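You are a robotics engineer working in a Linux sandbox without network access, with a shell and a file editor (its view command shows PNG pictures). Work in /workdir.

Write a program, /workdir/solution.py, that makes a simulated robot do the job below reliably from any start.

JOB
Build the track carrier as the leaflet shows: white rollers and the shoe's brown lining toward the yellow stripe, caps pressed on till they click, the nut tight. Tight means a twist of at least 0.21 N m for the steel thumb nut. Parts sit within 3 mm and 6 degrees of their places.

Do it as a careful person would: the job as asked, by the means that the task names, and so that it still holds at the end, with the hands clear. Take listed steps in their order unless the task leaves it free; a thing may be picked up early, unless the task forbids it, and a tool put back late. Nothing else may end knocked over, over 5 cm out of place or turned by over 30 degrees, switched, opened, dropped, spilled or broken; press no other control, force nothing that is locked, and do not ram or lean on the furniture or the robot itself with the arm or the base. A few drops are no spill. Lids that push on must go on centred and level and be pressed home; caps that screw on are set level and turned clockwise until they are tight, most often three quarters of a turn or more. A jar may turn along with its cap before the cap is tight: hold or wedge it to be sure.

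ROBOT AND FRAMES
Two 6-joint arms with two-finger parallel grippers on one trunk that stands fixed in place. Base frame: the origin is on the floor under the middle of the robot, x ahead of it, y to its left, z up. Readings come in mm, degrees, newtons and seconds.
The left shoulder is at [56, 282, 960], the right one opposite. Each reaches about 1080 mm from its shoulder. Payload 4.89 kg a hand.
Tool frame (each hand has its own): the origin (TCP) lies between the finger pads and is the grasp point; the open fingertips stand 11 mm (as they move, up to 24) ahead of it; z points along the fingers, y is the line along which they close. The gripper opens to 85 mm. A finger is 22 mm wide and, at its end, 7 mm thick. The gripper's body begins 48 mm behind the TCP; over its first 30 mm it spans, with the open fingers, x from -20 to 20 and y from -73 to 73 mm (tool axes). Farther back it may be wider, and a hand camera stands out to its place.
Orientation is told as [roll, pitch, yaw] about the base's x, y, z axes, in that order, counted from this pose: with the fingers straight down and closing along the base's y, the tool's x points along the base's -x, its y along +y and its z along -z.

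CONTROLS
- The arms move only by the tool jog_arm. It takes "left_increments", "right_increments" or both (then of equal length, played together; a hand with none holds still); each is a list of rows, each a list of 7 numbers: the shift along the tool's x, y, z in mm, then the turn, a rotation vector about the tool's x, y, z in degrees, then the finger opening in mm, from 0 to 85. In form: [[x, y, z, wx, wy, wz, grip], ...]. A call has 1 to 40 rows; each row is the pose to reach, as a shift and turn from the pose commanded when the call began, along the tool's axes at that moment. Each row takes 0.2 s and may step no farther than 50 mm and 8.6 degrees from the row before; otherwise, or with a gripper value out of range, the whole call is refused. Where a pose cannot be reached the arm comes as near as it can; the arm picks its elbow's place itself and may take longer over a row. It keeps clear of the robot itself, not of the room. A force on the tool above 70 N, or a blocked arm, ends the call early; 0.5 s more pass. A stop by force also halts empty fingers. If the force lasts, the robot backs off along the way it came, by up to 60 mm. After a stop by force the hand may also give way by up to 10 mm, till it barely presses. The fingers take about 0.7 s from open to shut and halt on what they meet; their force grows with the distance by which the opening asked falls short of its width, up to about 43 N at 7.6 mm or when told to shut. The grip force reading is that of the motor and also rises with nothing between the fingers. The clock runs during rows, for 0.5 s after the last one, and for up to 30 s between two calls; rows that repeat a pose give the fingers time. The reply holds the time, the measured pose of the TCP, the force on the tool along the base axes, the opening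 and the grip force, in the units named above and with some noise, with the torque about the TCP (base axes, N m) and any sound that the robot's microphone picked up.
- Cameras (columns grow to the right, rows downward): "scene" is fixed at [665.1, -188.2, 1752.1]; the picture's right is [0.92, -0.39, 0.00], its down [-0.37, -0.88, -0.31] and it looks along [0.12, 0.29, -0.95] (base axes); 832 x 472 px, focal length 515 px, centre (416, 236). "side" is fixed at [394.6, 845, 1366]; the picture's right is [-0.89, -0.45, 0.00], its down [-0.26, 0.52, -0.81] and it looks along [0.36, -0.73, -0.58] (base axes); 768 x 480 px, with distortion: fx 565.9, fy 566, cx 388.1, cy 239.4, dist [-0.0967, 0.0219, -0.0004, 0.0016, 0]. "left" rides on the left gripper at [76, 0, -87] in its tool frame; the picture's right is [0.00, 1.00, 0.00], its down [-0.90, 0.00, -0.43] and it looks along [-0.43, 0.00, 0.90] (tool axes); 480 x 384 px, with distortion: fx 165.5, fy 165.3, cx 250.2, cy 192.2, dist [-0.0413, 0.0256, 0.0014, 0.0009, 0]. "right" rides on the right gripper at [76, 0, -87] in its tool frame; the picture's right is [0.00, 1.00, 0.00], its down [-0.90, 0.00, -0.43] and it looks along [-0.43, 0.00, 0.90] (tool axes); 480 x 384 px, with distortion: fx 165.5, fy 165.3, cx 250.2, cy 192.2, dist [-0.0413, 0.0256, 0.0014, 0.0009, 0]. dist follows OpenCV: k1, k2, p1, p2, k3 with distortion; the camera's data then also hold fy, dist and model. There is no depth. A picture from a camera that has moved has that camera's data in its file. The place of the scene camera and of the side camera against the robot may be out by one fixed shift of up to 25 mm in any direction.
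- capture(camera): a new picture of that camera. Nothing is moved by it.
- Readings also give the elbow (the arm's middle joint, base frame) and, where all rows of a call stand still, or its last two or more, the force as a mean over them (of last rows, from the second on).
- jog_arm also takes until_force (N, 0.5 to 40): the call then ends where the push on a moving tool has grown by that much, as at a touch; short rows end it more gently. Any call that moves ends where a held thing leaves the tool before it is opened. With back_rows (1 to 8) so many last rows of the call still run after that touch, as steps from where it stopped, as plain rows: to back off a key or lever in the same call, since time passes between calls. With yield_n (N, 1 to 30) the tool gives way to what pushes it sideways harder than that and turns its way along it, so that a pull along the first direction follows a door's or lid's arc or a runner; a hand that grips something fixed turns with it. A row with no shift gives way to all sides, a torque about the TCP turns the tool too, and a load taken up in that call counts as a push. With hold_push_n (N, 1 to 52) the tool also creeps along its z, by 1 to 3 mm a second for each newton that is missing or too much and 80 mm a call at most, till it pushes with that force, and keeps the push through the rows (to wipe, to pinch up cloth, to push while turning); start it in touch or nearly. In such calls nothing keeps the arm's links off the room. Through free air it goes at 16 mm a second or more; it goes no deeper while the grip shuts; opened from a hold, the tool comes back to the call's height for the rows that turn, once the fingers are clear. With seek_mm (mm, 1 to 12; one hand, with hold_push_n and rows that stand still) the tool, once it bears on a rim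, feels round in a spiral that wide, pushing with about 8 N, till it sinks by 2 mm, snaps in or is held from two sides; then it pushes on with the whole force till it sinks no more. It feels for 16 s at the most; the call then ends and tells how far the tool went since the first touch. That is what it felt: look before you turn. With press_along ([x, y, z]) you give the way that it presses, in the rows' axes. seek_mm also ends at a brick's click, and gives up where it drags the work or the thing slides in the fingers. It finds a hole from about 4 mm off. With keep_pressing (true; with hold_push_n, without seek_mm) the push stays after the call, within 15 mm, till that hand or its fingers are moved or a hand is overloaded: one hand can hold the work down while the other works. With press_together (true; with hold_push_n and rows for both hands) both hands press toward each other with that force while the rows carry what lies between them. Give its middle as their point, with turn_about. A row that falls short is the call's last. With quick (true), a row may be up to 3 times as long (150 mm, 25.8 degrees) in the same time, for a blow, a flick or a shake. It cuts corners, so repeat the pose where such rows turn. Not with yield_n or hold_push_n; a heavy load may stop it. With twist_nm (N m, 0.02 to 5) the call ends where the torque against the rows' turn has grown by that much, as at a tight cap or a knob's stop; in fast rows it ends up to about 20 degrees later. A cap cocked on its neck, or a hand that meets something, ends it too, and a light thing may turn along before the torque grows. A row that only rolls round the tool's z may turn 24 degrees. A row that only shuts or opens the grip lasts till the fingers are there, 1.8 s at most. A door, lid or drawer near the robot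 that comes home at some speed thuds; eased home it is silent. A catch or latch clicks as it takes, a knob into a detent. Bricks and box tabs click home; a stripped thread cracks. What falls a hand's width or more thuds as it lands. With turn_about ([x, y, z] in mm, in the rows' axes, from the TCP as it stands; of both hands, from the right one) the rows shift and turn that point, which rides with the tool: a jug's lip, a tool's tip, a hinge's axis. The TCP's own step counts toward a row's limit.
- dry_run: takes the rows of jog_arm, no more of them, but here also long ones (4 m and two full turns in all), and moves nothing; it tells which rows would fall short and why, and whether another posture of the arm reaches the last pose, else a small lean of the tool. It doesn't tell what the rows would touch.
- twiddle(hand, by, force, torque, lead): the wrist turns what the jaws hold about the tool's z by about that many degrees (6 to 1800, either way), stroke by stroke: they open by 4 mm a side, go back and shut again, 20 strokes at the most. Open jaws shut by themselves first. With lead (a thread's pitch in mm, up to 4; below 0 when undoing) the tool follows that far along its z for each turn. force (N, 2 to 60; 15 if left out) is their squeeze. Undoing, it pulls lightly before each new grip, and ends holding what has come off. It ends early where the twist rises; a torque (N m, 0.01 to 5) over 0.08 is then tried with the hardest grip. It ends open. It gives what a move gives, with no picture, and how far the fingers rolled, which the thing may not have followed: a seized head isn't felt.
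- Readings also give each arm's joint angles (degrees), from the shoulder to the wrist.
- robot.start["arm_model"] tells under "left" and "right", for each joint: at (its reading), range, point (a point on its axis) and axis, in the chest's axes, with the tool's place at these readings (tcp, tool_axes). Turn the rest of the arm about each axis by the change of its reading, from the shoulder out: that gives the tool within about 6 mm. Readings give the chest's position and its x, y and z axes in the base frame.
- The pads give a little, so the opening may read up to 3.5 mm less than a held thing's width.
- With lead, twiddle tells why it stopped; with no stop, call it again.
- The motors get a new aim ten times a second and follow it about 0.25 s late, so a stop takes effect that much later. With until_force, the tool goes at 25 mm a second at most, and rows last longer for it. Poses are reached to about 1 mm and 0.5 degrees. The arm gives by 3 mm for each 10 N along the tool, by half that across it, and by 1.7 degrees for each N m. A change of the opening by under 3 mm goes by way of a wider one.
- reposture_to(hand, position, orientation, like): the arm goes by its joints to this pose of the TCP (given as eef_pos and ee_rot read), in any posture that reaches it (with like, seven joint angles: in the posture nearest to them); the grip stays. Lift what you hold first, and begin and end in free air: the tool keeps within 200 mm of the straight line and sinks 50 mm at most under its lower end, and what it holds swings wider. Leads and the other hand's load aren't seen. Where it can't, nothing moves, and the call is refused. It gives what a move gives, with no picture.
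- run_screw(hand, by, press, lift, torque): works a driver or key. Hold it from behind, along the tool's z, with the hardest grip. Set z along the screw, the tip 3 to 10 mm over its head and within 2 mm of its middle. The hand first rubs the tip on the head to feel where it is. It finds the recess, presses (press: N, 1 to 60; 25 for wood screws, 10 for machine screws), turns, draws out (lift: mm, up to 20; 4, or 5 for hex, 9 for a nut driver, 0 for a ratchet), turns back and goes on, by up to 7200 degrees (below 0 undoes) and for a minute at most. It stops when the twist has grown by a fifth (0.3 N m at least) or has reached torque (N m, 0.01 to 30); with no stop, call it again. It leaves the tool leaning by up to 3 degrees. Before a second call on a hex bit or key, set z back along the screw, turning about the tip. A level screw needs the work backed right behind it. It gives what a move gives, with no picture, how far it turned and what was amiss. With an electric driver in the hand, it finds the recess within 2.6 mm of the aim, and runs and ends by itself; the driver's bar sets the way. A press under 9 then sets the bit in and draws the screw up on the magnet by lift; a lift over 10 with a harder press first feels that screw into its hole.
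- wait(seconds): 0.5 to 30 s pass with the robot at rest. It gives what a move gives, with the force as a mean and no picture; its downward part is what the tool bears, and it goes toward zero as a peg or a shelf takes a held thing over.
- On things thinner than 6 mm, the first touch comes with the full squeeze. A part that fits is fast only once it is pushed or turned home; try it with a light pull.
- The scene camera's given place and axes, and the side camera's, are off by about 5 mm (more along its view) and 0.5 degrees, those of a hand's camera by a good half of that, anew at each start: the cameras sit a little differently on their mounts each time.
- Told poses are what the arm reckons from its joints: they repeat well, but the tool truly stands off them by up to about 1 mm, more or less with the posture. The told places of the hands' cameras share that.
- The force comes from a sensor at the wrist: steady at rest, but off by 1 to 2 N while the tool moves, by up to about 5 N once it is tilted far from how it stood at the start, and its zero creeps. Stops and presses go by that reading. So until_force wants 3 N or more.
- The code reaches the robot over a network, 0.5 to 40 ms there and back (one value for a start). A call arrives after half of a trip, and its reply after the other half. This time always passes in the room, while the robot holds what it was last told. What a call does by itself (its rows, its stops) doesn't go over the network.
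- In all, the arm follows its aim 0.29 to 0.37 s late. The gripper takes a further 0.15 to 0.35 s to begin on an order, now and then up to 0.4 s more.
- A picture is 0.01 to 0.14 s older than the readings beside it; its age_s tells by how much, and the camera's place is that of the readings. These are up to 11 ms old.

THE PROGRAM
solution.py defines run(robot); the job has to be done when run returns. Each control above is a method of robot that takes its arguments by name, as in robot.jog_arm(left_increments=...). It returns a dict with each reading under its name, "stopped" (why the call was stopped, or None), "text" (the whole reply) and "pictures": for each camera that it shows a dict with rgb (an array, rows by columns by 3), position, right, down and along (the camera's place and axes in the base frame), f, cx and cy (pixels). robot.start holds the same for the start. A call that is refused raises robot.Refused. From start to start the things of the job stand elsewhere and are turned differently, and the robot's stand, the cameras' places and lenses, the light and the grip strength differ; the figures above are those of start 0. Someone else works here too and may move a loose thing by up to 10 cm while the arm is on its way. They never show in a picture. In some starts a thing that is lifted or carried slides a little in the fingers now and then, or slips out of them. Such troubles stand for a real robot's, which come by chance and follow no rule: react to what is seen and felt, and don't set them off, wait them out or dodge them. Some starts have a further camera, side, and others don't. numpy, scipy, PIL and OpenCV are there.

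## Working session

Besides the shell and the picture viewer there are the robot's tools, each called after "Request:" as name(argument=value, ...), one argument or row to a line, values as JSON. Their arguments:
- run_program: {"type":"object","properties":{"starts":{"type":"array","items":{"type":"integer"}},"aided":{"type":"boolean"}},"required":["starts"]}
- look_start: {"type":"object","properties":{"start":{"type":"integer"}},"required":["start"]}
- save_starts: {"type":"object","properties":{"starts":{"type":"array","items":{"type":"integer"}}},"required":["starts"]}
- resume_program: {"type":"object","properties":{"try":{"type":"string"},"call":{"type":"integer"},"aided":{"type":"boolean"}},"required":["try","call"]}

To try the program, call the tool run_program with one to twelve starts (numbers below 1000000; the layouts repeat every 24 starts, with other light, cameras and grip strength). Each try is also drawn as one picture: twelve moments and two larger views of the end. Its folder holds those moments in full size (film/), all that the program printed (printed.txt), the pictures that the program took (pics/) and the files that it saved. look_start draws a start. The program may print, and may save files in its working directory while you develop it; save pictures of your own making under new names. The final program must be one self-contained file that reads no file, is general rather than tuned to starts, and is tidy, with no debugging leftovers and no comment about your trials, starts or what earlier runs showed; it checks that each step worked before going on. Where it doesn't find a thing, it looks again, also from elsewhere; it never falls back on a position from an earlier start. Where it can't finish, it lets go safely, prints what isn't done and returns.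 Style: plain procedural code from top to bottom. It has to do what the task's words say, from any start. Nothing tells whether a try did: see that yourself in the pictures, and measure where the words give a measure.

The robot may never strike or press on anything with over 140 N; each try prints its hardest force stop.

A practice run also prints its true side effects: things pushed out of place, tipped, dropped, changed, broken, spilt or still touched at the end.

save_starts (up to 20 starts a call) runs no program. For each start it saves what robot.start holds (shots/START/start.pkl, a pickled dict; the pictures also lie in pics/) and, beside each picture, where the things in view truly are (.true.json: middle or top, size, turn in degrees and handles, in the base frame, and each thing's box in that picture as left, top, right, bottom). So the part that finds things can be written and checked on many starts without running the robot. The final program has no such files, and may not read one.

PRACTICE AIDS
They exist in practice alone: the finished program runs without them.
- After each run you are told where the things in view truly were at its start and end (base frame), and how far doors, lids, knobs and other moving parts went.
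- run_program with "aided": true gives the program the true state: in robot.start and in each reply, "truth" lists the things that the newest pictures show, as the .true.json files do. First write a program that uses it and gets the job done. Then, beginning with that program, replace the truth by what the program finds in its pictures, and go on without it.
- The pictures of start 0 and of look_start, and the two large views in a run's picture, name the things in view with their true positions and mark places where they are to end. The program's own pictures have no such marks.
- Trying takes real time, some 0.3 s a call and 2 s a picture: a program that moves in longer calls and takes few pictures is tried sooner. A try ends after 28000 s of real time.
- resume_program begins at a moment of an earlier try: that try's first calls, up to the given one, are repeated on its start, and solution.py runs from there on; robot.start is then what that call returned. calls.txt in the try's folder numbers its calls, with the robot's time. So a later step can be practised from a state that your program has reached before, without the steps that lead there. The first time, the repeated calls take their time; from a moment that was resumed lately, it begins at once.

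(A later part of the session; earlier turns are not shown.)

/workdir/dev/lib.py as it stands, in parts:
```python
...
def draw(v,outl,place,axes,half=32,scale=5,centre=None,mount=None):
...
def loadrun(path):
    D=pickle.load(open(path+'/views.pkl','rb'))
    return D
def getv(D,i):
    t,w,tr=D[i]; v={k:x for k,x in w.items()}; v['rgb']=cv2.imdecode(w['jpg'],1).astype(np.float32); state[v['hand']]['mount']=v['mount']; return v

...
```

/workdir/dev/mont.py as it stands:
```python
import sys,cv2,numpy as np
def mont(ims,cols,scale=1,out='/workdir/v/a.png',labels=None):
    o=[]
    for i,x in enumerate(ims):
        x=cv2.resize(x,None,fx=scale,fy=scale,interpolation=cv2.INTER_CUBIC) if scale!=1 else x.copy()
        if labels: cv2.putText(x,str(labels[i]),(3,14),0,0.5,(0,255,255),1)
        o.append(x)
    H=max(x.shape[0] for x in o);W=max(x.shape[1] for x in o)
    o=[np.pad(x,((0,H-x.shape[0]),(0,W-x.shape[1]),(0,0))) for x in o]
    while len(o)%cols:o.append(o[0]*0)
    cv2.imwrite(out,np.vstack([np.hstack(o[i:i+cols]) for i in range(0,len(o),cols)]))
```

Request:
run_program(
  starts=[265,266,268,270,272,275,276,279,281,284],
  aided=true,
)

```text
start 265: the program ran to its end; ended at 1051 s after 700 calls; force stops 0; side effects: none; picture: runs/023_start265/film.png
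truly, at the start (base frame, mm): carrier deck middle [885.0, 194.0, 773.0], turned -162.0 degrees; grooved steel roller middle [671.0, 245.0, 748.0], turned 53.0 degrees; grooved steel roller middle [896.0, 325.0, 748.0], turned 12.0 degrees; white roller middle [933.0, 524.0, 748.0], turned -32.0 degrees; white roller middle [616.0, 387.0, 748.0], turned -164.0 degrees; green spring middle [850.0, -58.0, 760.0], turned -49.0 degrees; green spring middle [739.0, 218.0, 752.0], turned -5.0 degrees; belt shoe middle [652.0, 65.0, 747.0], turned -41.0 degrees; red axle cap middle [852.0, -215.0, 747.0], turned -118.0 degrees; red axle cap middle [679.0, -28.0, 747.0], turned 108.0 degrees; red axle cap middle [907.0, -155.0, 747.0], turned 83.0 degrees; red axle cap middle [745.0, -195.0, 747.0], turned -160.0 degrees; steel thumb nut middle [945.0, 50.0, 752.0], turned -99.0 degrees; kit board middle [775.0, 390.0, 744.0], turned -90.0 degrees; kit board middle [859.0, 3.0, 744.0], turned -89.0 degrees
truly, at the end (base frame, mm): carrier deck middle [886.0, 194.0, 773.0], turned -162.0 degrees; grooved steel roller middle [820.0, 136.0, 765.0], turned 76.0 degrees; grooved steel roller middle [972.0, 186.0, 765.0], turned 27.0 degrees; white roller middle [951.0, 251.0, 765.0], turned -14.0 degrees; white roller middle [799.0, 201.0, 765.0], turned -158.0 degrees; green spring middle [852.0, 182.0, 766.0], turned -30.0 degrees; green spring middle [919.0, 205.0, 766.0], turned -4.0 degrees; belt shoe middle [847.0, 211.0, 771.0], turned -134.0 degrees; red axle cap middle [972.0, 186.0, 781.0], turned 103.0 degrees; red axle cap middle [799.0, 201.0, 781.0], turned 125.0 degrees; red axle cap middle [820.0, 136.0, 781.0], turned 112.0 degrees; red axle cap middle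 [951.0, 251.0, 781.0], turned 179.0 degrees; steel thumb nut middle [945.0, 50.0, 752.0], turned -99.0 degrees; kit board middle [775.0, 390.0, 744.0], turned -90.0 degrees; blue sensor carton middle [695.0, -740.0, 749.0], turned -6.0 degrees; yellow bracket carton middle [800.0, -740.0, 749.0], turned 7.0 degrees
Not done: shoe at (0.0, 0.0)
Not done: nut at (0.0, 0.0)
done 10

start 266: the program ran to its end; ended at 922 s after 647 calls; force stops 0; side effects: none; picture: runs/023_start266/film.png
truly, at the start (base frame, mm): carrier deck middle [860.0, 18.0, 773.0], turned 5.0 degrees; grooved steel roller middle [948.0, 188.0, 748.0], turned 101.0 degrees; grooved steel roller middle [941.0, 363.0, 748.0], turned 134.0 degrees; white roller middle [878.0, 501.0, 748.0], turned -50.0 degrees; white roller middle [886.0, 158.0, 748.0], turned -105.0 degrees; green spring middle [772.0, -157.0, 752.0], turned -29.0 degrees; green spring middle [823.0, -98.0, 752.0], turned 110.0 degrees; belt shoe middle [704.0, 94.0, 747.0], turned 96.0 degrees; red axle cap middle [798.0, 166.0, 747.0], turned 115.0 degrees; red axle cap middle [907.0, -123.0, 755.0], turned 10.0 degrees; red axle cap middle [839.0, 159.0, 747.0], turned 167.0 degrees; red axle cap middle [937.0, -217.0, 755.0], turned 170.0 degrees; steel thumb nut middle [656.0, 4.0, 747.0], turned -68.0 degrees; kit board middle [825.0, 340.0, 744.0], turned -90.0 degrees
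truly, at the end (base frame, mm): carrier deck middle [862.0, 17.0, 773.0], turned 6.0 degrees; grooved steel roller middle [939.0, 59.0, 765.0], turned 117.0 degrees; grooved steel roller middle [779.0, 43.0, 765.0], turned 122.0 degrees; white roller middle [786.0, -25.0, 765.0], turned -86.0 degrees; white roller middle [945.0, -9.0, 765.0], turned -90.0 degrees; green spring middle [897.0, 21.0, 766.0], turned -77.0 degrees; green spring middle [826.0, 13.0, 766.0], turned 133.0 degrees; belt shoe middle [798.0, 26.0, 796.0], turned -12.0 degrees; red axle cap middle [786.0, -24.0, 781.0], turned 104.0 degrees; red axle cap middle [779.0, 43.0, 781.0], turned 30.0 degrees; red axle cap middle [938.0, 59.0, 781.0], turned 161.0 degrees; red axle cap middle [945.0, -9.0, 781.0], turned -161.0 degrees; steel thumb nut middle [656.0, 4.0, 747.0], turned -68.0 degrees; kit board middle [825.0, 340.0, 744.0], turned -90.0 degrees; blue sensor carton middle [745.0, -790.0, 749.0], turned -6.0 degrees; yellow bracket carton middle [850.0, -790.0, 749.0], turned 7.0 degrees
Not done: shoe at (0.0, 0.0)
Not done: nut at (0.0, 0.0)
done 10

start 268: the program ran to its end; ended at 1368 s after 939 calls; force stops 0; side effects: none; picture: runs/023_start268/film.png
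truly, at the start (base frame, mm): carrier deck middle [767.0, 99.0, 773.0], turned -83.0 degrees; grooved steel roller middle [652.0, 185.0, 748.0], turned -118.0 degrees; grooved steel roller middle [912.0, 191.0, 748.0], turned -29.0 degrees; white roller middle [732.0, 408.0, 756.0], turned -47.0 degrees; white roller middle [912.0, 463.0, 748.0], turned 23.0 degrees; green spring middle [665.0, -312.0, 752.0], turned 51.0 degrees; green spring middle [891.0, -37.0, 752.0], turned 89.0 degrees; belt shoe middle [625.0, 7.0, 747.0], turned 153.0 degrees; red axle cap middle [865.0, -131.0, 748.0], turned 90.0 degrees; red axle cap middle [666.0, -67.0, 747.0], turned 180.0 degrees; red axle cap middle [850.0, -77.0, 755.0], turned 51.0 degrees; red axle cap middle [907.0, -118.0, 747.0], turned 66.0 degrees; steel thumb nut middle [920.0, -207.0, 747.0], turned -67.0 degrees; kit board middle [748.0, 336.0, 744.0], turned -71.0 degrees; kit board middle [772.0, -154.0, 744.0], turned -89.0 degrees
truly, at the end (base frame, mm): carrier deck middle [769.0, 99.0, 773.0], turned -84.0 degrees; grooved steel roller middle [795.0, 182.0, 765.0], turned -86.0 degrees; grooved steel roller middle [811.0, 23.0, 765.0], turned -31.0 degrees; white roller middle [743.0, 17.0, 765.0], turned -86.0 degrees; white roller middle [727.0, 175.0, 765.0], turned 12.0 degrees; green spring middle [773.0, 64.0, 766.0], turned 18.0 degrees; green spring middle [669.0, 478.0, 752.0], turned -152.0 degrees; belt shoe middle [655.0, 495.0, 756.0], turned -7.0 degrees; red axle cap middle [811.0, 23.0, 781.0], turned -3.0 degrees; red axle cap middle [743.0, 16.0, 781.0], turned -114.0 degrees; red axle cap middle [795.0, 182.0, 781.0], turned 165.0 degrees; red axle cap middle [727.0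, 176.0, 781.0], turned 80.0 degrees; steel thumb nut middle [920.0, -207.0, 747.0], turned -67.0 degrees; kit board middle [748.0, 336.0, 744.0], turned -71.0 degrees; blue sensor carton middle [695.0, -790.0, 749.0], turned -6.0 degrees; yellow bracket carton middle [800.0, -790.0, 749.0], turned 7.0 degrees
Not done: shoe at (0.0, 0.0)
Not done: nut at (0.0, 0.0)
done 10

start 270: the program ran to its end; ended at 992 s after 664 calls; force stops 0; side effects: none; picture: runs/023_start270/film.png
truly, at the start (base frame, mm): carrier deck middle [794.0, 109.0, 773.0], turned -90.0 degrees; grooved steel roller middle [662.0, 323.0, 748.0], turned -109.0 degrees; grooved steel roller middle [757.0, 257.0, 748.0], turned 110.0 degrees; white roller middle [816.0, 546.0, 748.0], turned 151.0 degrees; white roller middle [627.0, 212.0, 748.0], turned 34.0 degrees; green spring middle [661.0, -138.0, 752.0], turned 124.0 degrees; green spring middle [815.0, 267.0, 752.0], turned 100.0 degrees; belt shoe middle [898.0, 247.0, 747.0], turned -101.0 degrees; red axle cap middle [648.0, 142.0, 747.0], turned -129.0 degrees; red axle cap middle [911.0, 30.0, 747.0], turned 141.0 degrees; red axle cap middle [851.0, -239.0, 747.0], turned -117.0 degrees; red axle cap middle [801.0, -276.0, 747.0], turned 159.0 degrees; steel thumb nut middle [700.0, -259.0, 747.0], turned -175.0 degrees; kit board middle [775.0, 390.0, 744.0], turned -90.0 degrees; kit board middle [801.0, -131.0, 744.0], turned -87.0 degrees
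truly, at the end (base frame, mm): carrier deck middle [801.0, 112.0, 773.0], turned -88.0 degrees; grooved steel roller middle [832.0, 193.0, 765.0], turned -94.0 degrees; grooved steel roller middle [839.0, 33.0, 765.0], turned 133.0 degrees; white roller middle [764.0, 190.0, 765.0], turned 138.0 degrees; white roller middle [771.0, 31.0, 765.0], turned 36.0 degrees; green spring middle [802.0, 76.0, 766.0], turned 111.0 degrees; green spring middle [800.0, 148.0, 766.0], turned 56.0 degrees; belt shoe middle [827.0, 71.0, 781.0], turned -83.0 degrees; red axle cap middle [838.0, 33.0, 781.0], turned -129.0 degrees; red axle cap middle [832.0, 193.0, 781.0], turned 176.0 degrees; red axle cap middle [770.0, 31.0, 781.0], turned 99.0 degrees; red axle cap middle [764.0, 191.0, 781.0], turned -154.0 degrees; steel thumb nut middle [700.0, -259.0, 747.0], turned -175.0 degrees; kit board middle [775.0, 390.0, 744.0], turned -90.0 degrees; blue sensor carton middle [695.0, -740.0, 749.0], turned -6.0 degrees; yellow bracket carton middle [800.0, -740.0, 749.0], turned 7.0 degrees
Not done: shoe at (0.0, 0.0)
Not done: nut at (0.0, 0.0)
done 10

start 272: the program ran to its end; ended at 4707 s after 2640 calls; force stops 0; side effects: none; picture: runs/023_start272/film.png
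truly, at the start (base frame, mm): carrier deck middle [914.0, 165.0, 773.0], turned 18.0 degrees; grooved steel roller middle [821.0, 443.0, 756.0], turned 51.0 degrees; grooved steel roller middle [729.0, 204.0, 748.0], turned 132.0 degrees; white roller middle [698.0, 334.0, 748.0], turned 125.0 degrees; white roller middle [708.0, 474.0, 748.0], turned 167.0 degrees; green spring middle [960.0, 17.0, 752.0], turned 21.0 degrees; green spring middle [686.0, -58.0, 752.0], turned 62.0 degrees; belt shoe middle [725.0, 111.0, 747.0], turned -163.0 degrees; red axle cap middle [776.0, -171.0, 747.0], turned 79.0 degrees; red axle cap middle [731.0, 265.0, 747.0], turned 110.0 degrees; red axle cap middle [903.0, -19.0, 755.0], turned 45.0 degrees; red axle cap middle [669.0, -148.0, 747.0], turned 114.0 degrees; steel thumb nut middle [858.0, -216.0, 747.0], turned 49.0 degrees; kit board middle [830.0, -43.0, 744.0], turned -90.0 degrees
truly, at the end (base frame, mm): carrier deck middle [917.0, 161.0, 773.0], turned 20.0 degrees; grooved steel roller middle [981.0, 220.0, 765.0], turned 38.0 degrees; grooved steel roller middle [830.0, 166.0, 765.0], turned 16.0 degrees; white roller middle [1004.0, 156.0, 765.0], turned 142.0 degrees; white roller middle [853.0, 101.0, 765.0], turned 151.0 degrees; green spring middle [884.0, 149.0, 766.0], turned 41.0 degrees; green spring middle [951.0, 172.0, 766.0], turned 85.0 degrees; belt shoe middle [918.0, 158.0, 785.0], turned -160.0 degrees; red axle cap middle [830.0, 166.0, 781.0], turned 128.0 degrees; red axle cap middle [853.0, 102.0, 781.0], turned 99.0 degrees; red axle cap middle [1004.0, 155.0, 781.0], turned 43.0 degrees; red axle cap middle [981.0, 220.0, 781.0], turned 141.0 degrees; steel thumb nut middle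 [892.0, 172.0, 768.0], turned 2.0 degrees; blue sensor carton middle [745.0, -690.0, 749.0], turned -6.0 degrees; kit board middle [846.0, 418.0, 744.0], turned -105.0 degrees; yellow bracket carton middle [850.0, -690.0, 749.0], turned 7.0 degrees
truly, parts that move: brown mailer left inner wall turns from 90 (shut) to 0 (open) degrees: 0 at the start, 0 to 0 on the way, 0 at the end
Not done: nut at (0.0, 0.0)
done 11

start 275: the program ran to its end; ended at 2279 s after 1385 calls; force stops 2, the hardest at 78 N; side effects: none; picture: runs/023_start275/film.png
truly, at the start (base frame, mm): carrier deck middle [772.0, 126.0, 773.0], turned -97.0 degrees; grooved steel roller middle [900.0, 177.0, 748.0], turned 15.0 degrees; grooved steel roller middle [619.0, 410.0, 748.0], turned 165.0 degrees; white roller middle [642.0, 329.0, 748.0], turned -124.0 degrees; white roller middle [850.0, 476.0, 756.0], turned -145.0 degrees; green spring middle [641.0, 23.0, 752.0], turned 177.0 degrees; green spring middle [592.0, -65.0, 752.0], turned 82.0 degrees; belt shoe middle [636.0, 210.0, 747.0], turned -153.0 degrees; red axle cap middle [671.0, 68.0, 747.0], turned -59.0 degrees; red axle cap middle [821.0, -296.0, 747.0], turned -160.0 degrees; red axle cap middle [606.0, 64.0, 747.0], turned 125.0 degrees; red axle cap middle [905.0, 13.0, 747.0], turned 19.0 degrees; steel thumb nut middle [902.0, -90.0, 747.0], turned -66.0 degrees; kit board middle [790.0, 437.0, 744.0], turned -70.0 degrees; kit board middle [775.0, -110.0, 744.0], turned -90.0 degrees
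truly, at the end (base frame, mm): carrier deck middle [770.0, 126.0, 773.0], turned -97.0 degrees; grooved steel roller middle [814.0, 202.0, 765.0], turned 25.0 degrees; grooved steel roller middle [795.0, 43.0, 765.0], turned 146.0 degrees; white roller middle [746.0, 210.0, 765.0], turned -122.0 degrees; white roller middle [727.0, 51.0, 765.0], turned -178.0 degrees; green spring middle [774.0, 162.0, 766.0], turned 138.0 degrees; green spring middle [766.0, 91.0, 766.0], turned 62.0 degrees; belt shoe middle [768.0, 127.0, 785.0], turned 83.0 degrees; red axle cap middle [813.0, 202.0, 781.0], turned -47.0 degrees; red axle cap middle [795.0, 43.0, 781.0], turned -107.0 degrees; red axle cap middle [727.0, 51.0, 781.0], turned 127.0 degrees; red axle cap middle [746.0, 210.0, 781.0], turned 37.0 degrees; steel thumb nut middle [735.0, 89.0, 768.0], turned -97.0 degrees; kit board middle [790.0, 437.0, 744.0], turned -70.0 degrees; blue sensor carton middle [695.0, -740.0, 749.0], turned -6.0 degrees; yellow bracket carton middle [800.0, -740.0, 749.0], turned 7.0 degrees
truly, parts that move: top blue drawer cabinet drawer slides from 0 (shut) to 375 (open) mm: 0 at the start, 0 to 0 on the way, 0 at the end
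Not done: nut at (0.0, 0.0)
done 11

start 276: the program ran to its end; ended at 4926 s after 2766 calls; force stops 15, the hardest at 106 N; side effects: none; picture: runs/023_start276/film.png
truly, at the start (base frame, mm): carrier deck middle [832.0, 122.0, 773.0], turned 92.0 degrees; grooved steel roller middle [695.0, 135.0, 748.0], turned 75.0 degrees; grooved steel roller middle [913.0, 483.0, 748.0], turned -44.0 degrees; white roller middle [598.0, 129.0, 748.0], turned -17.0 degrees; white roller middle [690.0, 468.0, 748.0], turned 25.0 degrees; green spring middle [628.0, 207.0, 752.0], turned -123.0 degrees; green spring middle [816.0, -266.0, 760.0], turned 46.0 degrees; belt shoe middle [694.0, 40.0, 747.0], turned 97.0 degrees; red axle cap middle [623.0, -114.0, 747.0], turned 31.0 degrees; red axle cap middle [821.0, -45.0, 747.0], turned 176.0 degrees; red axle cap middle [871.0, -139.0, 747.0], turned -75.0 degrees; red axle cap middle [830.0, -116.0, 755.0], turned -1.0 degrees; steel thumb nut middle [689.0, -137.0, 755.0], turned -102.0 degrees; kit board middle [756.0, -178.0, 744.0], turned -97.0 degrees; kit board middle [775.0, 340.0, 744.0], turned -90.0 degrees
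truly, at the end (base frame, mm): carrier deck middle [834.0, 122.0, 773.0], turned 92.0 degrees; grooved steel roller middle [798.0, 201.0, 765.0], turned -101.0 degrees; grooved steel roller middle [803.0, 41.0, 765.0], turned -53.0 degrees; white roller middle [871.0, 44.0, 765.0], turned -6.0 degrees; white roller middle [866.0, 203.0, 765.0], turned 16.0 degrees; green spring middle [627.0, 148.0, 752.0], turned 89.0 degrees; green spring middle [836.0, 87.0, 766.0], turned 44.0 degrees; belt shoe middle [836.0, 123.0, 782.0], turned 92.0 degrees; red axle cap middle [871.0, 43.0, 781.0], turned 50.0 degrees; red axle cap middle [798.0, 201.0, 781.0], turned -156.0 degrees; red axle cap middle [866.0, 203.0, 781.0], turned -53.0 degrees; red axle cap middle [803.0, 41.0, 781.0], turned -58.0 degrees; steel thumb nut middle [845.0, 47.0, 766.0], turned -112.0 degrees; kit board middle [775.0, 340.0, 744.0], turned -90.0 degrees; blue sensor carton middle [695.0, -790.0, 749.0], turned -6.0 degrees; yellow bracket carton middle [800.0, -790.0, 749.0], turned 7.0 degrees
Not done: nut at (0.0, 0.0)
done 11

start 279: the program ran to its end; ended at 826 s after 579 calls; force stops 0; side effects: none; picture: runs/023_start279/film.png
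truly, at the start (base frame, mm): carrier deck middle [793.0, 134.0, 773.0], turned -90.0 degrees; grooved steel roller middle [704.0, 313.0, 754.0], turned -118.0 degrees; grooved steel roller middle [892.0, 173.0, 748.0], turned 170.0 degrees; white roller middle [633.0, 292.0, 748.0], turned -144.0 degrees; white roller middle [892.0, 249.0, 748.0], turned 50.0 degrees; green spring middle [684.0, 235.0, 752.0], turned -14.0 degrees; green spring middle [898.0, -157.0, 752.0], turned 143.0 degrees; belt shoe middle [689.0, 80.0, 747.0], turned -90.0 degrees; red axle cap middle [891.0, 63.0, 747.0], turned 19.0 degrees; red axle cap middle [851.0, -94.0, 755.0], turned -34.0 degrees; red axle cap middle [694.0, -253.0, 747.0], turned -175.0 degrees; red axle cap middle [667.0, -82.0, 747.0], turned -86.0 degrees; steel thumb nut middle [775.0, -30.0, 755.0], turned 135.0 degrees; kit board middle [786.0, 361.0, 744.0], turned -82.0 degrees; kit board middle [781.0, -94.0, 744.0], turned -100.0 degrees
truly, at the end (base frame, mm): carrier deck middle [794.0, 133.0, 773.0], turned -90.0 degrees; grooved steel roller middle [828.0, 53.0, 765.0], turned -159.0 degrees; grooved steel roller middle [828.0, 213.0, 765.0], turned -176.0 degrees; white roller middle [760.0, 53.0, 765.0], turned -150.0 degrees; white roller middle [760.0, 213.0, 765.0], turned 58.0 degrees; green spring middle [794.0, 168.0, 766.0], turned -78.0 degrees; green spring middle [780.0, 191.0, 762.0], turned -141.0 degrees; belt shoe middle [689.0, 80.0, 747.0], turned -90.0 degrees; red axle cap middle [828.0, 53.0, 781.0], turned 17.0 degrees; red axle cap middle [828.0, 213.0, 781.0], turned -14.0 degrees; red axle cap middle [760.0, 53.0, 781.0], turned -130.0 degrees; red axle cap middle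 [760.0, 213.0, 781.0], turned -147.0 degrees; steel thumb nut middle [775.0, -30.0, 755.0], turned 135.0 degrees; kit board middle [786.0, 361.0, 744.0], turned -82.0 degrees; blue sensor carton middle [695.0, -740.0, 749.0], turned -6.0 degrees; yellow bracket carton middle [800.0, -740.0, 749.0], turned 7.0 degrees
Not done: spring at (35.0, 0.0)
Not done: shoe at (0.0, 0.0)
Not done: nut at (0.0, 0.0)
done 9

start 281: the program ran to its end; ended at 1176 s after 822 calls; force stops 0; side effects: none; picture: runs/023_start281/film.png
truly, at the start (base frame, mm): carrier deck middle [811.0, 163.0, 773.0], turned 94.0 degrees; grooved steel roller middle [670.0, 363.0, 756.0], turned 163.0 degrees; grooved steel roller middle [680.0, 263.0, 748.0], turned 124.0 degrees; white roller middle [878.0, 431.0, 748.0], turned 153.0 degrees; white roller middle [654.0, 185.0, 748.0], turned 88.0 degrees; green spring middle [666.0, -175.0, 752.0], turned 91.0 degrees; green spring middle [758.0, -184.0, 752.0], turned 32.0 degrees; belt shoe middle [628.0, 58.0, 747.0], turned -103.0 degrees; red axle cap middle [634.0, -39.0, 747.0], turned -56.0 degrees; red axle cap middle [744.0, -78.0, 755.0], turned -176.0 degrees; red axle cap middle [616.0, -96.0, 747.0], turned 143.0 degrees; red axle cap middle [818.0, -12.0, 755.0], turned -149.0 degrees; steel thumb nut middle [916.0, -115.0, 747.0], turned 23.0 degrees; kit board middle [716.0, 382.0, 744.0], turned -96.0 degrees; kit board middle [775.0, -60.0, 744.0], turned -90.0 degrees
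truly, at the end (base frame, mm): carrier deck middle [813.0, 160.0, 773.0], turned 94.0 degrees; grooved steel roller middle [774.0, 238.0, 765.0], turned 153.0 degrees; grooved steel roller middle [785.0, 78.0, 765.0], turned 147.0 degrees; white roller middle [852.0, 82.0, 765.0], turned 147.0 degrees; white roller middle [842.0, 242.0, 765.0], turned 123.0 degrees; green spring middle [816.0, 124.0, 766.0], turned 80.0 degrees; green spring middle [810.0, 196.0, 766.0], turned -40.0 degrees; belt shoe middle [647.0, 92.0, 756.0], turned 179.0 degrees; red axle cap middle [774.0, 238.0, 781.0], turned -31.0 degrees; red axle cap middle [842.0, 242.0, 781.0], turned -168.0 degrees; red axle cap middle [784.0, 78.0, 781.0], turned -176.0 degrees; red axle cap middle [852.0, 82.0, 781.0], turned -143.0 degrees; steel thumb nut middle [916.0, -115.0, 747.0], turned 23.0 degrees; kit board middle [716.0, 383.0, 744.0], turned -96.0 degrees; blue sensor carton middle [695.0, -690.0, 749.0], turned -6.0 degrees; yellow bracket carton middle [800.0, -690.0, 749.0], turned 7.0 degrees
Not done: shoe at (0.0, 0.0)
Not done: nut at (0.0, 0.0)
done 10

start 284: the program ran to its end; ended at 548 s after 408 calls; force stops 0; side effects: none; picture: runs/023_start284/film.png
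truly, at the start (base frame, mm): carrier deck middle [875.0, 146.0, 773.0], turned -120.0 degrees; grooved steel roller middle [679.0, 348.0, 748.0], turned 45.0 degrees; grooved steel roller middle [638.0, 533.0, 748.0], turned 51.0 degrees; white roller middle [647.0, 281.0, 748.0], turned 25.0 degrees; white roller middle [855.0, 449.0, 756.0], turned 149.0 degrees; green spring middle [754.0, -152.0, 752.0], turned 18.0 degrees; green spring middle [853.0, -198.0, 760.0], turned 93.0 degrees; belt shoe middle [667.0, 168.0, 747.0], turned -126.0 degrees; red axle cap middle [576.0, 12.0, 747.0], turned -79.0 degrees; red axle cap middle [738.0, -214.0, 747.0], turned -65.0 degrees; red axle cap middle [618.0, -102.0, 747.0], turned 11.0 degrees; red axle cap middle [734.0, -22.0, 747.0], turned 85.0 degrees; steel thumb nut middle [646.0, 57.0, 747.0], turned 79.0 degrees; kit board middle [856.0, 377.0, 744.0], turned -86.0 degrees; kit board middle [889.0, -124.0, 744.0], turned -94.0 degrees
truly, at the end (base frame, mm): carrier deck middle [875.0, 146.0, 773.0], turned -120.0 degrees; grooved steel roller middle [864.0, 59.0, 765.0], turned 35.0 degrees; grooved steel roller middle [945.0, 198.0, 765.0], turned 33.0 degrees; white roller middle [887.0, 232.0, 765.0], turned 46.0 degrees; white roller middle [806.0, 94.0, 765.0], turned 124.0 degrees; green spring middle [754.0, -152.0, 752.0], turned 18.0 degrees; green spring middle [853.0, -198.0, 760.0], turned 93.0 degrees; belt shoe middle [667.0, 168.0, 747.0], turned -126.0 degrees; red axle cap middle [886.0, 232.0, 781.0], turned -89.0 degrees; red axle cap middle [963.0, 198.0, 780.0], turned 18.0 degrees; red axle cap middle [945.0, 198.0, 781.0], turned 41.0 degrees; red axle cap middle [864.0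, 59.0, 781.0], turned 122.0 degrees; steel thumb nut middle [646.0, 57.0, 747.0], turned 79.0 degrees; kit board middle [856.0, 377.0, 744.0], turned -86.0 degrees; blue sensor carton middle [695.0, -740.0, 749.0], turned -6.0 degrees; yellow bracket carton middle [800.0, -740.0, 749.0], turned 7.0 degrees
Not done: cap at (80.0, -34.0)
Not done: spring at (-35.0, 0.0)
Not done: spring at (35.0, 0.0)
Not done: shoe at (0.0, 0.0)
Not done: nut at (0.0, 0.0)
done 7
```

```bash
cd /workdir/dev; for s in 265 266 270 279 284; do echo "== $s"; L=../runs/023_start$s/log.txt; n=$(grep -n "FORCED DROP" $L | tail -1 | cut -d: -f1); tail -n +$n $L | grep -v "LOST ON\|LINE UP" | sed 's/  */ /g; s/array//g; s/SURVEY True \[[^]]*\]/SURVEY/' | cut -c1-135 | head -12; done
```

```text
== 265
 736 FORCED DROP (39, -34)
 774 SURVEY nu0.61 sh0.56 nu0.42 nu0.32
 783 REJECTED shoe [850. 207.5 748. ] 0.56 # 148
 816 SURVEY ca0.31 sp0.31 sp0.83 nu0.82 sp0.69 sh0.53 nu0.41 wh0.35 nu0.34
 827 REJECTED shoe [815. 185. 748.] 0.53 # 163
 834 REJECTED shoe [960. 495. 748.] 0.27 # 166
 867 SURVEY ca0.31 sp0.77 sh0.51 nu0.43 sh0.31 wh0.31
 875 REJECTED shoe [860. 210. 748.] 0.51 # 181
 882 REJECTED shoe [990. 180. 748.] 0.25 # 184
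 890 REJECTED shoe [722.5 720. 748. ] 0.31 # 187
 899 REJECTED shoe [987.5 500. 748. ] 0.26 # 190
 912 REJECTED shoe [992.5 -67.5 748. ] 0.21 # 193
== 266
 617 FORCED DROP (-58, 19)
 656 SURVEY sp0.30 nu0.64 sh0.59
 666 REJECTED shoe [795. 42.5 748. ] 0.59 # 146
 700 SURVEY nu1.00 sp0.31 sh0.76 nu0.34 nu0.33
 708 REJECTED shoe [827.5 12.5 748. ] 0.76 # 161
 716 REJECTED shoe [982.5 502.5 748. ] 0.28 # 164
 750 SURVEY sp0.31 nu0.78 sh0.75 nu0.32
 759 REJECTED shoe [802.5 37.5 748. ] 0.75 # 179
 767 REJECTED shoe [977.5 65. 748. ] 0.18 # 182
 774 REJECTED shoe [835. 585. 748.] 0.24 # 185
 782 REJECTED shoe [972.5 612.5 748. ] 0.23 # 188
 794 REJECTED shoe [ 977.5 -427.5 748. ] 0.22 # 191
== 270
 672 FORCED DROP (61, 24)
 710 SURVEY sh0.93 nu0.93 nu0.63 nu0.37
 719 seen shoe [827.1 72.9 779.7] tilt 22 m 0.65 sup 2 # 139 l ('T', ([ 2.1, 0.9, -0.3]), 22) 
 719 plan MOVE l [-62. 32.] -> -25 8 [655. 67.5 740. ] off [ 1.5 1.8 16.5] h 9.5 cost 34
 732 PICK FAILED [(42.9, '', 0), (62.8, '', 0), (62.8, -0.5, 0)] [-3.8 4.1] 0.52 # 141
 740 REJECTED shoe [827.1 72.9 779.7] 1.1 # 142
 776 SURVEY nu1.00 sp0.31 sh0.93 sp0.88 nu0.39 nu0.34 nu0.33
 785 REJECTED shoe [845. 72.5 748. ] 0.93 # 157
 817 SURVEY sh0.81 sp0.78 nu0.78 sh0.50 nu0.42 nu0.32
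 826 seen shoe [838.4 72.8 761.2] tilt 0 m 0.2 sup 2 # 172 l ('T', ([ 11.4, 1.8, -19.8]), 23) 
 826 REJECTED shoe [842.5 42.5 748. ] 0.81 # 172
 836 seen shoe [718.8 753.4 747. ] tilt 0 m 0.15 sup 2 # 175 l ('T', ([-108.2, 682.4, -34. ]), 23) 
== 279
 613 FORCED DROP (-40, -4)
 649 SURVEY nu0.79 sh0.74 wh0.35 wh0.35 wh0.32 gr0.30
 682 SURVEY sp0.88 sp0.85 nu0.76 sh0.74 wh0.40 wh0.37 wh0.32 gr0.31 gr0.31 ca0.30
 690 seen spring [793.7 168.5 766.2] tilt 0 m 0.29 sup 1 # 146 l ('T', ([-0.3, 0.5, 0.2]), 0) 
 690 REJECTED spring [780. 197.5 748. ] 0.88 # 146
 697 REJECTED spring [1070. 622.5 748. ] 0.85 # 149
 730 SURVEY sh0.98 nu0.89 sp0.79 nu0.33 gr0.32 gr0.32
 740 REJECTED spring [1070. 620. 748.] 0.79 # 164
 750 REJECTED spring [782.5 190. 748. ] 0.27 # 167
 781 SURVEY nu0.79 sh0.74 wh0.35 wh0.34 wh0.32
 789 seen spring [793.6 168.3 766.2] tilt 0 m 0.27 sup 1 # 182 l ('T', ([-0.4, 0.3, 0.2]), 0) 
 789 REJECTED spring [787.5 187.5 748. ] 0.25 # 182
== 284
 204 FORCED DROP (-90, 49)
 240 SURVEY sh0.99 ca0.98 sp0.98 sp0.95 ca0.94 ca0.94 nu0.83 ca0.80 sp0.78 nu0.76 nu0.39 nu0.36 nu0.35 nu0.32
 249 REJECTED cap [977.5 202.5 748. ] 0.8 # 61
 259 seen cap [ 618.7 -102.6 747. ] tilt 0 m 0.76 sup 1 # 64 l ('T', ([ 0.7, -0.6, 0. ]), 0) 
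 259 plan mount l [-27. 5.] -> 0 5 off [ 0.5 0. 20.1] h 7.0 cost 2
 272 hand 0.0 op 16.8 # 68 (([ 0.4, 0.3, -0.3]), 1)
 276 slide True [ 0.3 -0.4 1.5] F [-0.3 -0.2 1.4] op 16.8
 278 ! ['move'] heard: snap
 278 press 16.0 {} [-0.1 -0. 0.3] F [-5.4 0.6 16.1]
 283 onpin 0.7 0.18 # 69 (774.0, 0)
 283 STEP cap (80.0, 34.0)
 291 seen cap [734. -22.8 747. ] tilt 0 m 0.69 sup 1 # 70 l ('T', ([-0. , -0.8, 0. ]), 0) 
```

```bash
cd /workdir/dev; f(){ L=../runs/023_start$1/log.txt; n=$(grep -n "STEP $2" $L | head -1 | cut -d: -f1); tail -n +$n $L | grep -v "LOST ON\|LINE UP\|SURVEY\|plan mount\|REJECTED\|  hand " | sed 's/  */ /g; s/array//g; s/ sup . # / #/; s/\[ /[/g; s/ \]/]/g' | cut -c1-128 | head -$3; }; echo == 268; f 268 shoe 12; echo == 281; f 281 shoe 14; echo == 276; f 276 shoe 26
```

```text
== 268
 783 STEP shoe (0.0, 0.0)
 791 seen shoe [624.4 6. 747.] tilt 0 m 0.73 #165 l ('T', ([-0.6, -1. , 0.]), 0) 
 810 FORCED DROP (-53, 19)
 855 seen shoe [775.3 155.6 761.2] tilt 0 m 0.15 #181 l ('T', ([4.3, 6.6, -8.8]), 90) 
 900 seen shoe [778. 151.9 761.2] tilt 0 m 0.17 #196 l ('T', ([7. , 2.9, -8.8]), 90) 
 945 seen shoe [770.2 149.1 770.4] tilt 90 m 0.28 #211 l ('T', ([-0.8, 0.1, 0.4]), 90) 
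 1030 seen shoe [778.1 152. 761.2] tilt 0 m 0.16 #241 l ('T', ([7.1, 3. , -8.8]), 90) 
 1073 plan CRAMPED l [-80.1 -40.] -> -11 -41 [657.5 487.5 740.] off [-5.5 0. 20.9] h 7.0 cost 27
 1105 seen shoe [655. 494. 755.] tilt 0 m 0.26 #259 l ('T', ([-0., -1., -1.]), 90) 
 1149 seen shoe [654.9 492.6 755.] tilt 0 m 0.2 #274 l ('T', ([-0.1, -2.4, -1.]), 90) 
 1192 seen shoe [654.8 492.8 755.] tilt 0 m 0.22 #289 l ('T', ([-0.2, -2.2, -1.]), 90) 
 1281 seen shoe [654.8 493.2 755.] tilt 0 m 0.23 #319 l ('T', ([-0.2, -1.8, -1.]), 90) 
== 281
 593 STEP shoe (0.0, 0.0)
 601 seen shoe [630. 56.1 747.] tilt 0 m 0.53 #134 l ('T', ([2. , -1.9, 0.]), 0) 
 622 FORCED DROP (28, 0)
 714 seen shoe [837.5 208. 773.7] tilt 92 m 0.43 #165 l ('T', ([-0.5, -1. , 3.7]), 90) 
 714 plan CRAMPED l [-45.9 32.] -> 7 32 [655. 167.5 740.] off [22.3 -0.1 9.4] h 7.3 cost 15
 743 seen shoe [648.6 186.3 755.] tilt 0 m 0.27 #168 l ('T', ([-0.4, 1.3, -1.]), 90) 
 786 seen shoe [653.9 177.7 747.] tilt 0 m 0.21 #183 l ('T', ([4.9, -7.3, -9.]), 90) 
 861 seen shoe [648. 183.8 758.7] tilt 90 m 0.53 #207 l ('T', ([-1. , -1.2, 2.7]), 90) 
 861 plan MOVE r [25. 0.] -> 0 0 [645. 72.5 740.] off [0. -0. 14.1] h 10.7 cost 7
 900 seen shoe [647.3 84. 747.] tilt 0 m 0.16 #210 l ('T', ([0.3, -8. , -9.]), 90) 
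 942 seen shoe [646. 83.2 747.] tilt 0 m 0.18 #225 l ('T', ([-1. , -8.8, -9.]), 90) 
 994 seen shoe [646.6 85.5 755.] tilt 0 m 0.17 #243 l ('T', ([-0.4, -6.5, -1.]), 90) 
 1087 seen shoe [646.1 85.6 755.] tilt 0 m 0.19 #273 l ('T', ([-0.9, -6.4, -1.]), 90) 
 1171 STEP FAILED
== 276
 577 STEP shoe (0.0, 0.0)
 585 seen shoe [691.6 40.4 747.] tilt 0 m 0.79 #119 l ('T', ([-2.4, 0.4, 0.]), 0) 
 603 FORCED DROP (68, -2)
 649 seen shoe [838.6 195.2 765.9] tilt 87 m 0.32 #135 l ('T', ([3.6, 1.2, -4.1]), 90) 
 693 seen shoe [842.1 195.5 761.2] tilt 0 m 0.15 #150 l ('T', ([7.1, 1.5, -8.8]), 90) 
 742 seen shoe [841.8 195.3 761.2] tilt 0 m 0.17 #168 l ('T', ([6.8, 1.3, -8.8]), 90) 
 810 seen shoe [842.1 195.3 761.2] tilt 0 m 0.17 #192 l ('T', ([7.1, 1.3, -8.8]), 90) 
 852 plan CRAMPED l [-82.1 8.] -> -20 1 [657.5 132.5 740.] off [25.1 -4.1 18.1] h 7.0 cost 32
 867 PICK FAILED [(48.3, -0.6, 0), (48.3, 9.2, 1), (48.3, 0.2, 0)] [-2.1 -1.] 0.3 # 209
 875 seen shoe [840. 194.3 761.2] tilt 0 m 0.16 #210 l ('T', ([5. , 0.3, -8.8]), 90) 
 920 seen shoe [840. 194.2 761.2] tilt 0 m 0.18 #225 l ('T', ([5. , 0.2, -8.8]), 90) 
 969 seen shoe [842.4 195.4 761.2] tilt 0 m 0.16 #243 l ('T', ([7.4, 1.4, -8.8]), 90) 
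 1035 seen shoe [834.7 193.3 769.7] tilt 9 m 0.32 #267 l ('T', ([-0.3, -0.7, -0.3]), 90) 
 1089 plan CRAMPED l [97.5 -8.] -> -20 0 [657.5 132.5 740.] off [-25.1 2.2 20.5] h 7.0 cost 30
 1125 seen shoe [655. 123.8 758.] tilt 90 m 0.42 #285 l ('T', ([0. , -0.2, 2.]), 90) 
 1125 plan MOVE l [-18. 0.] -> -7 0 [655. -7.5 740.] off [0. -0. 9.] h 15.8 cost 2
 1152 seen shoe [657.9 15.8 758.1] tilt 91 m 0.45 #288 l ('T', ([-0.1, 0.8, 2.1]), 90) 
 1152 plan MOVE l [-6.6 0.] -> -22 0 [697.5 97.5 740.] off [0. 0. 9.] h 15.8 cost 5
 1177 seen shoe [705.3 116. 758.3] tilt 90 m 0.47 #291 l ('T', ([-0.7, -0. , 2.3]), 90) 
 1177 plan MOVE l [-22.2 0.] -> -7 0 [655. -5. 740.] off [0. -0. 9.] h 15.7 cost 2
 1203 seen shoe [657.2 11.8 758.1] tilt 90 m 0.44 #294 l ('T', ([0.2, 0.8, 2.1]), 90) 
 1203 plan MOVE l [-6.9 0.] -> -22 0 [697.5 95. 740.] off [0. 0. 9.] h 15.8 cost 4
 1228 seen shoe [704.8 114.7 757.9] tilt 90 m 0.47 #297 l ('T', ([-0.2, 0.7, 1.9]), 90) 
 1228 plan MOVE l [-22.7 0.] -> -7 0 [655. -7.5 740.] off [0. -0. 9.] h 15.8 cost 2
 1254 seen shoe [657.7 13.6 758.5] tilt 91 m 0.44 #300 l ('T', ([-0.3, 0.6, 2.5]), 90) 
 1254 plan MOVE l [-7. 0.] -> -22 0 [697.5 95. 740.] off [0. 0. 9.] h 15.8 cost 5
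```

```bash
cd /workdir/dev; cat > q.py <<'E'
from lib import *
ims=[]
for s,i in ((268,181),(268,274),(281,210),(276,135),(276,288)):
    D=loadrun(f'/workdir/runs/023_start{s}'); t=[t for t in D[i+1][2] if 'shoe' in t['name']][0]; print(t)
    ims+=[draw(getv(D,j),lambda e:[],np.array(t['centre']),np.eye(3),half=(110,66),scale=1.5) for j in range(i,i+3)]
mont(ims,3)
E
python q.py
```

```text
{'name': 'belt shoe', 'centre': [771.0, 149.0, 770.0], 'size': [104.0, 32.0, 14.0], 'yaw': -55.0, 'tilt': 90, 'foot_top_z': [754.0, 786.0]}
{'name': 'belt shoe', 'centre': [655.0, 495.0, 756.0], 'size': [104.0, 32.0, 14.0], 'yaw': -7.0, 'tilt': 90, 'foot_top_z': [740.0, 772.0]}
{'name': 'belt shoe', 'centre': [647.0, 92.0, 756.0], 'size': [104.0, 32.0, 14.0], 'yaw': 179.0, 'tilt': 90, 'foot_top_z': [740.0, 772.0]}
{'name': 'belt shoe', 'centre': [835.0, 194.0, 770.0], 'size': [104.0, 32.0, 14.0], 'yaw': 115.0, 'tilt': 90, 'foot_top_z': [754.0, 786.0]}
{'name': 'belt shoe', 'centre': [658.0, 15.0, 756.0], 'size': [104.0, 32.0, 14.0], 'yaw': -7.0, 'tilt': 90, 'foot_top_z': [740.0, 772.0]}
```

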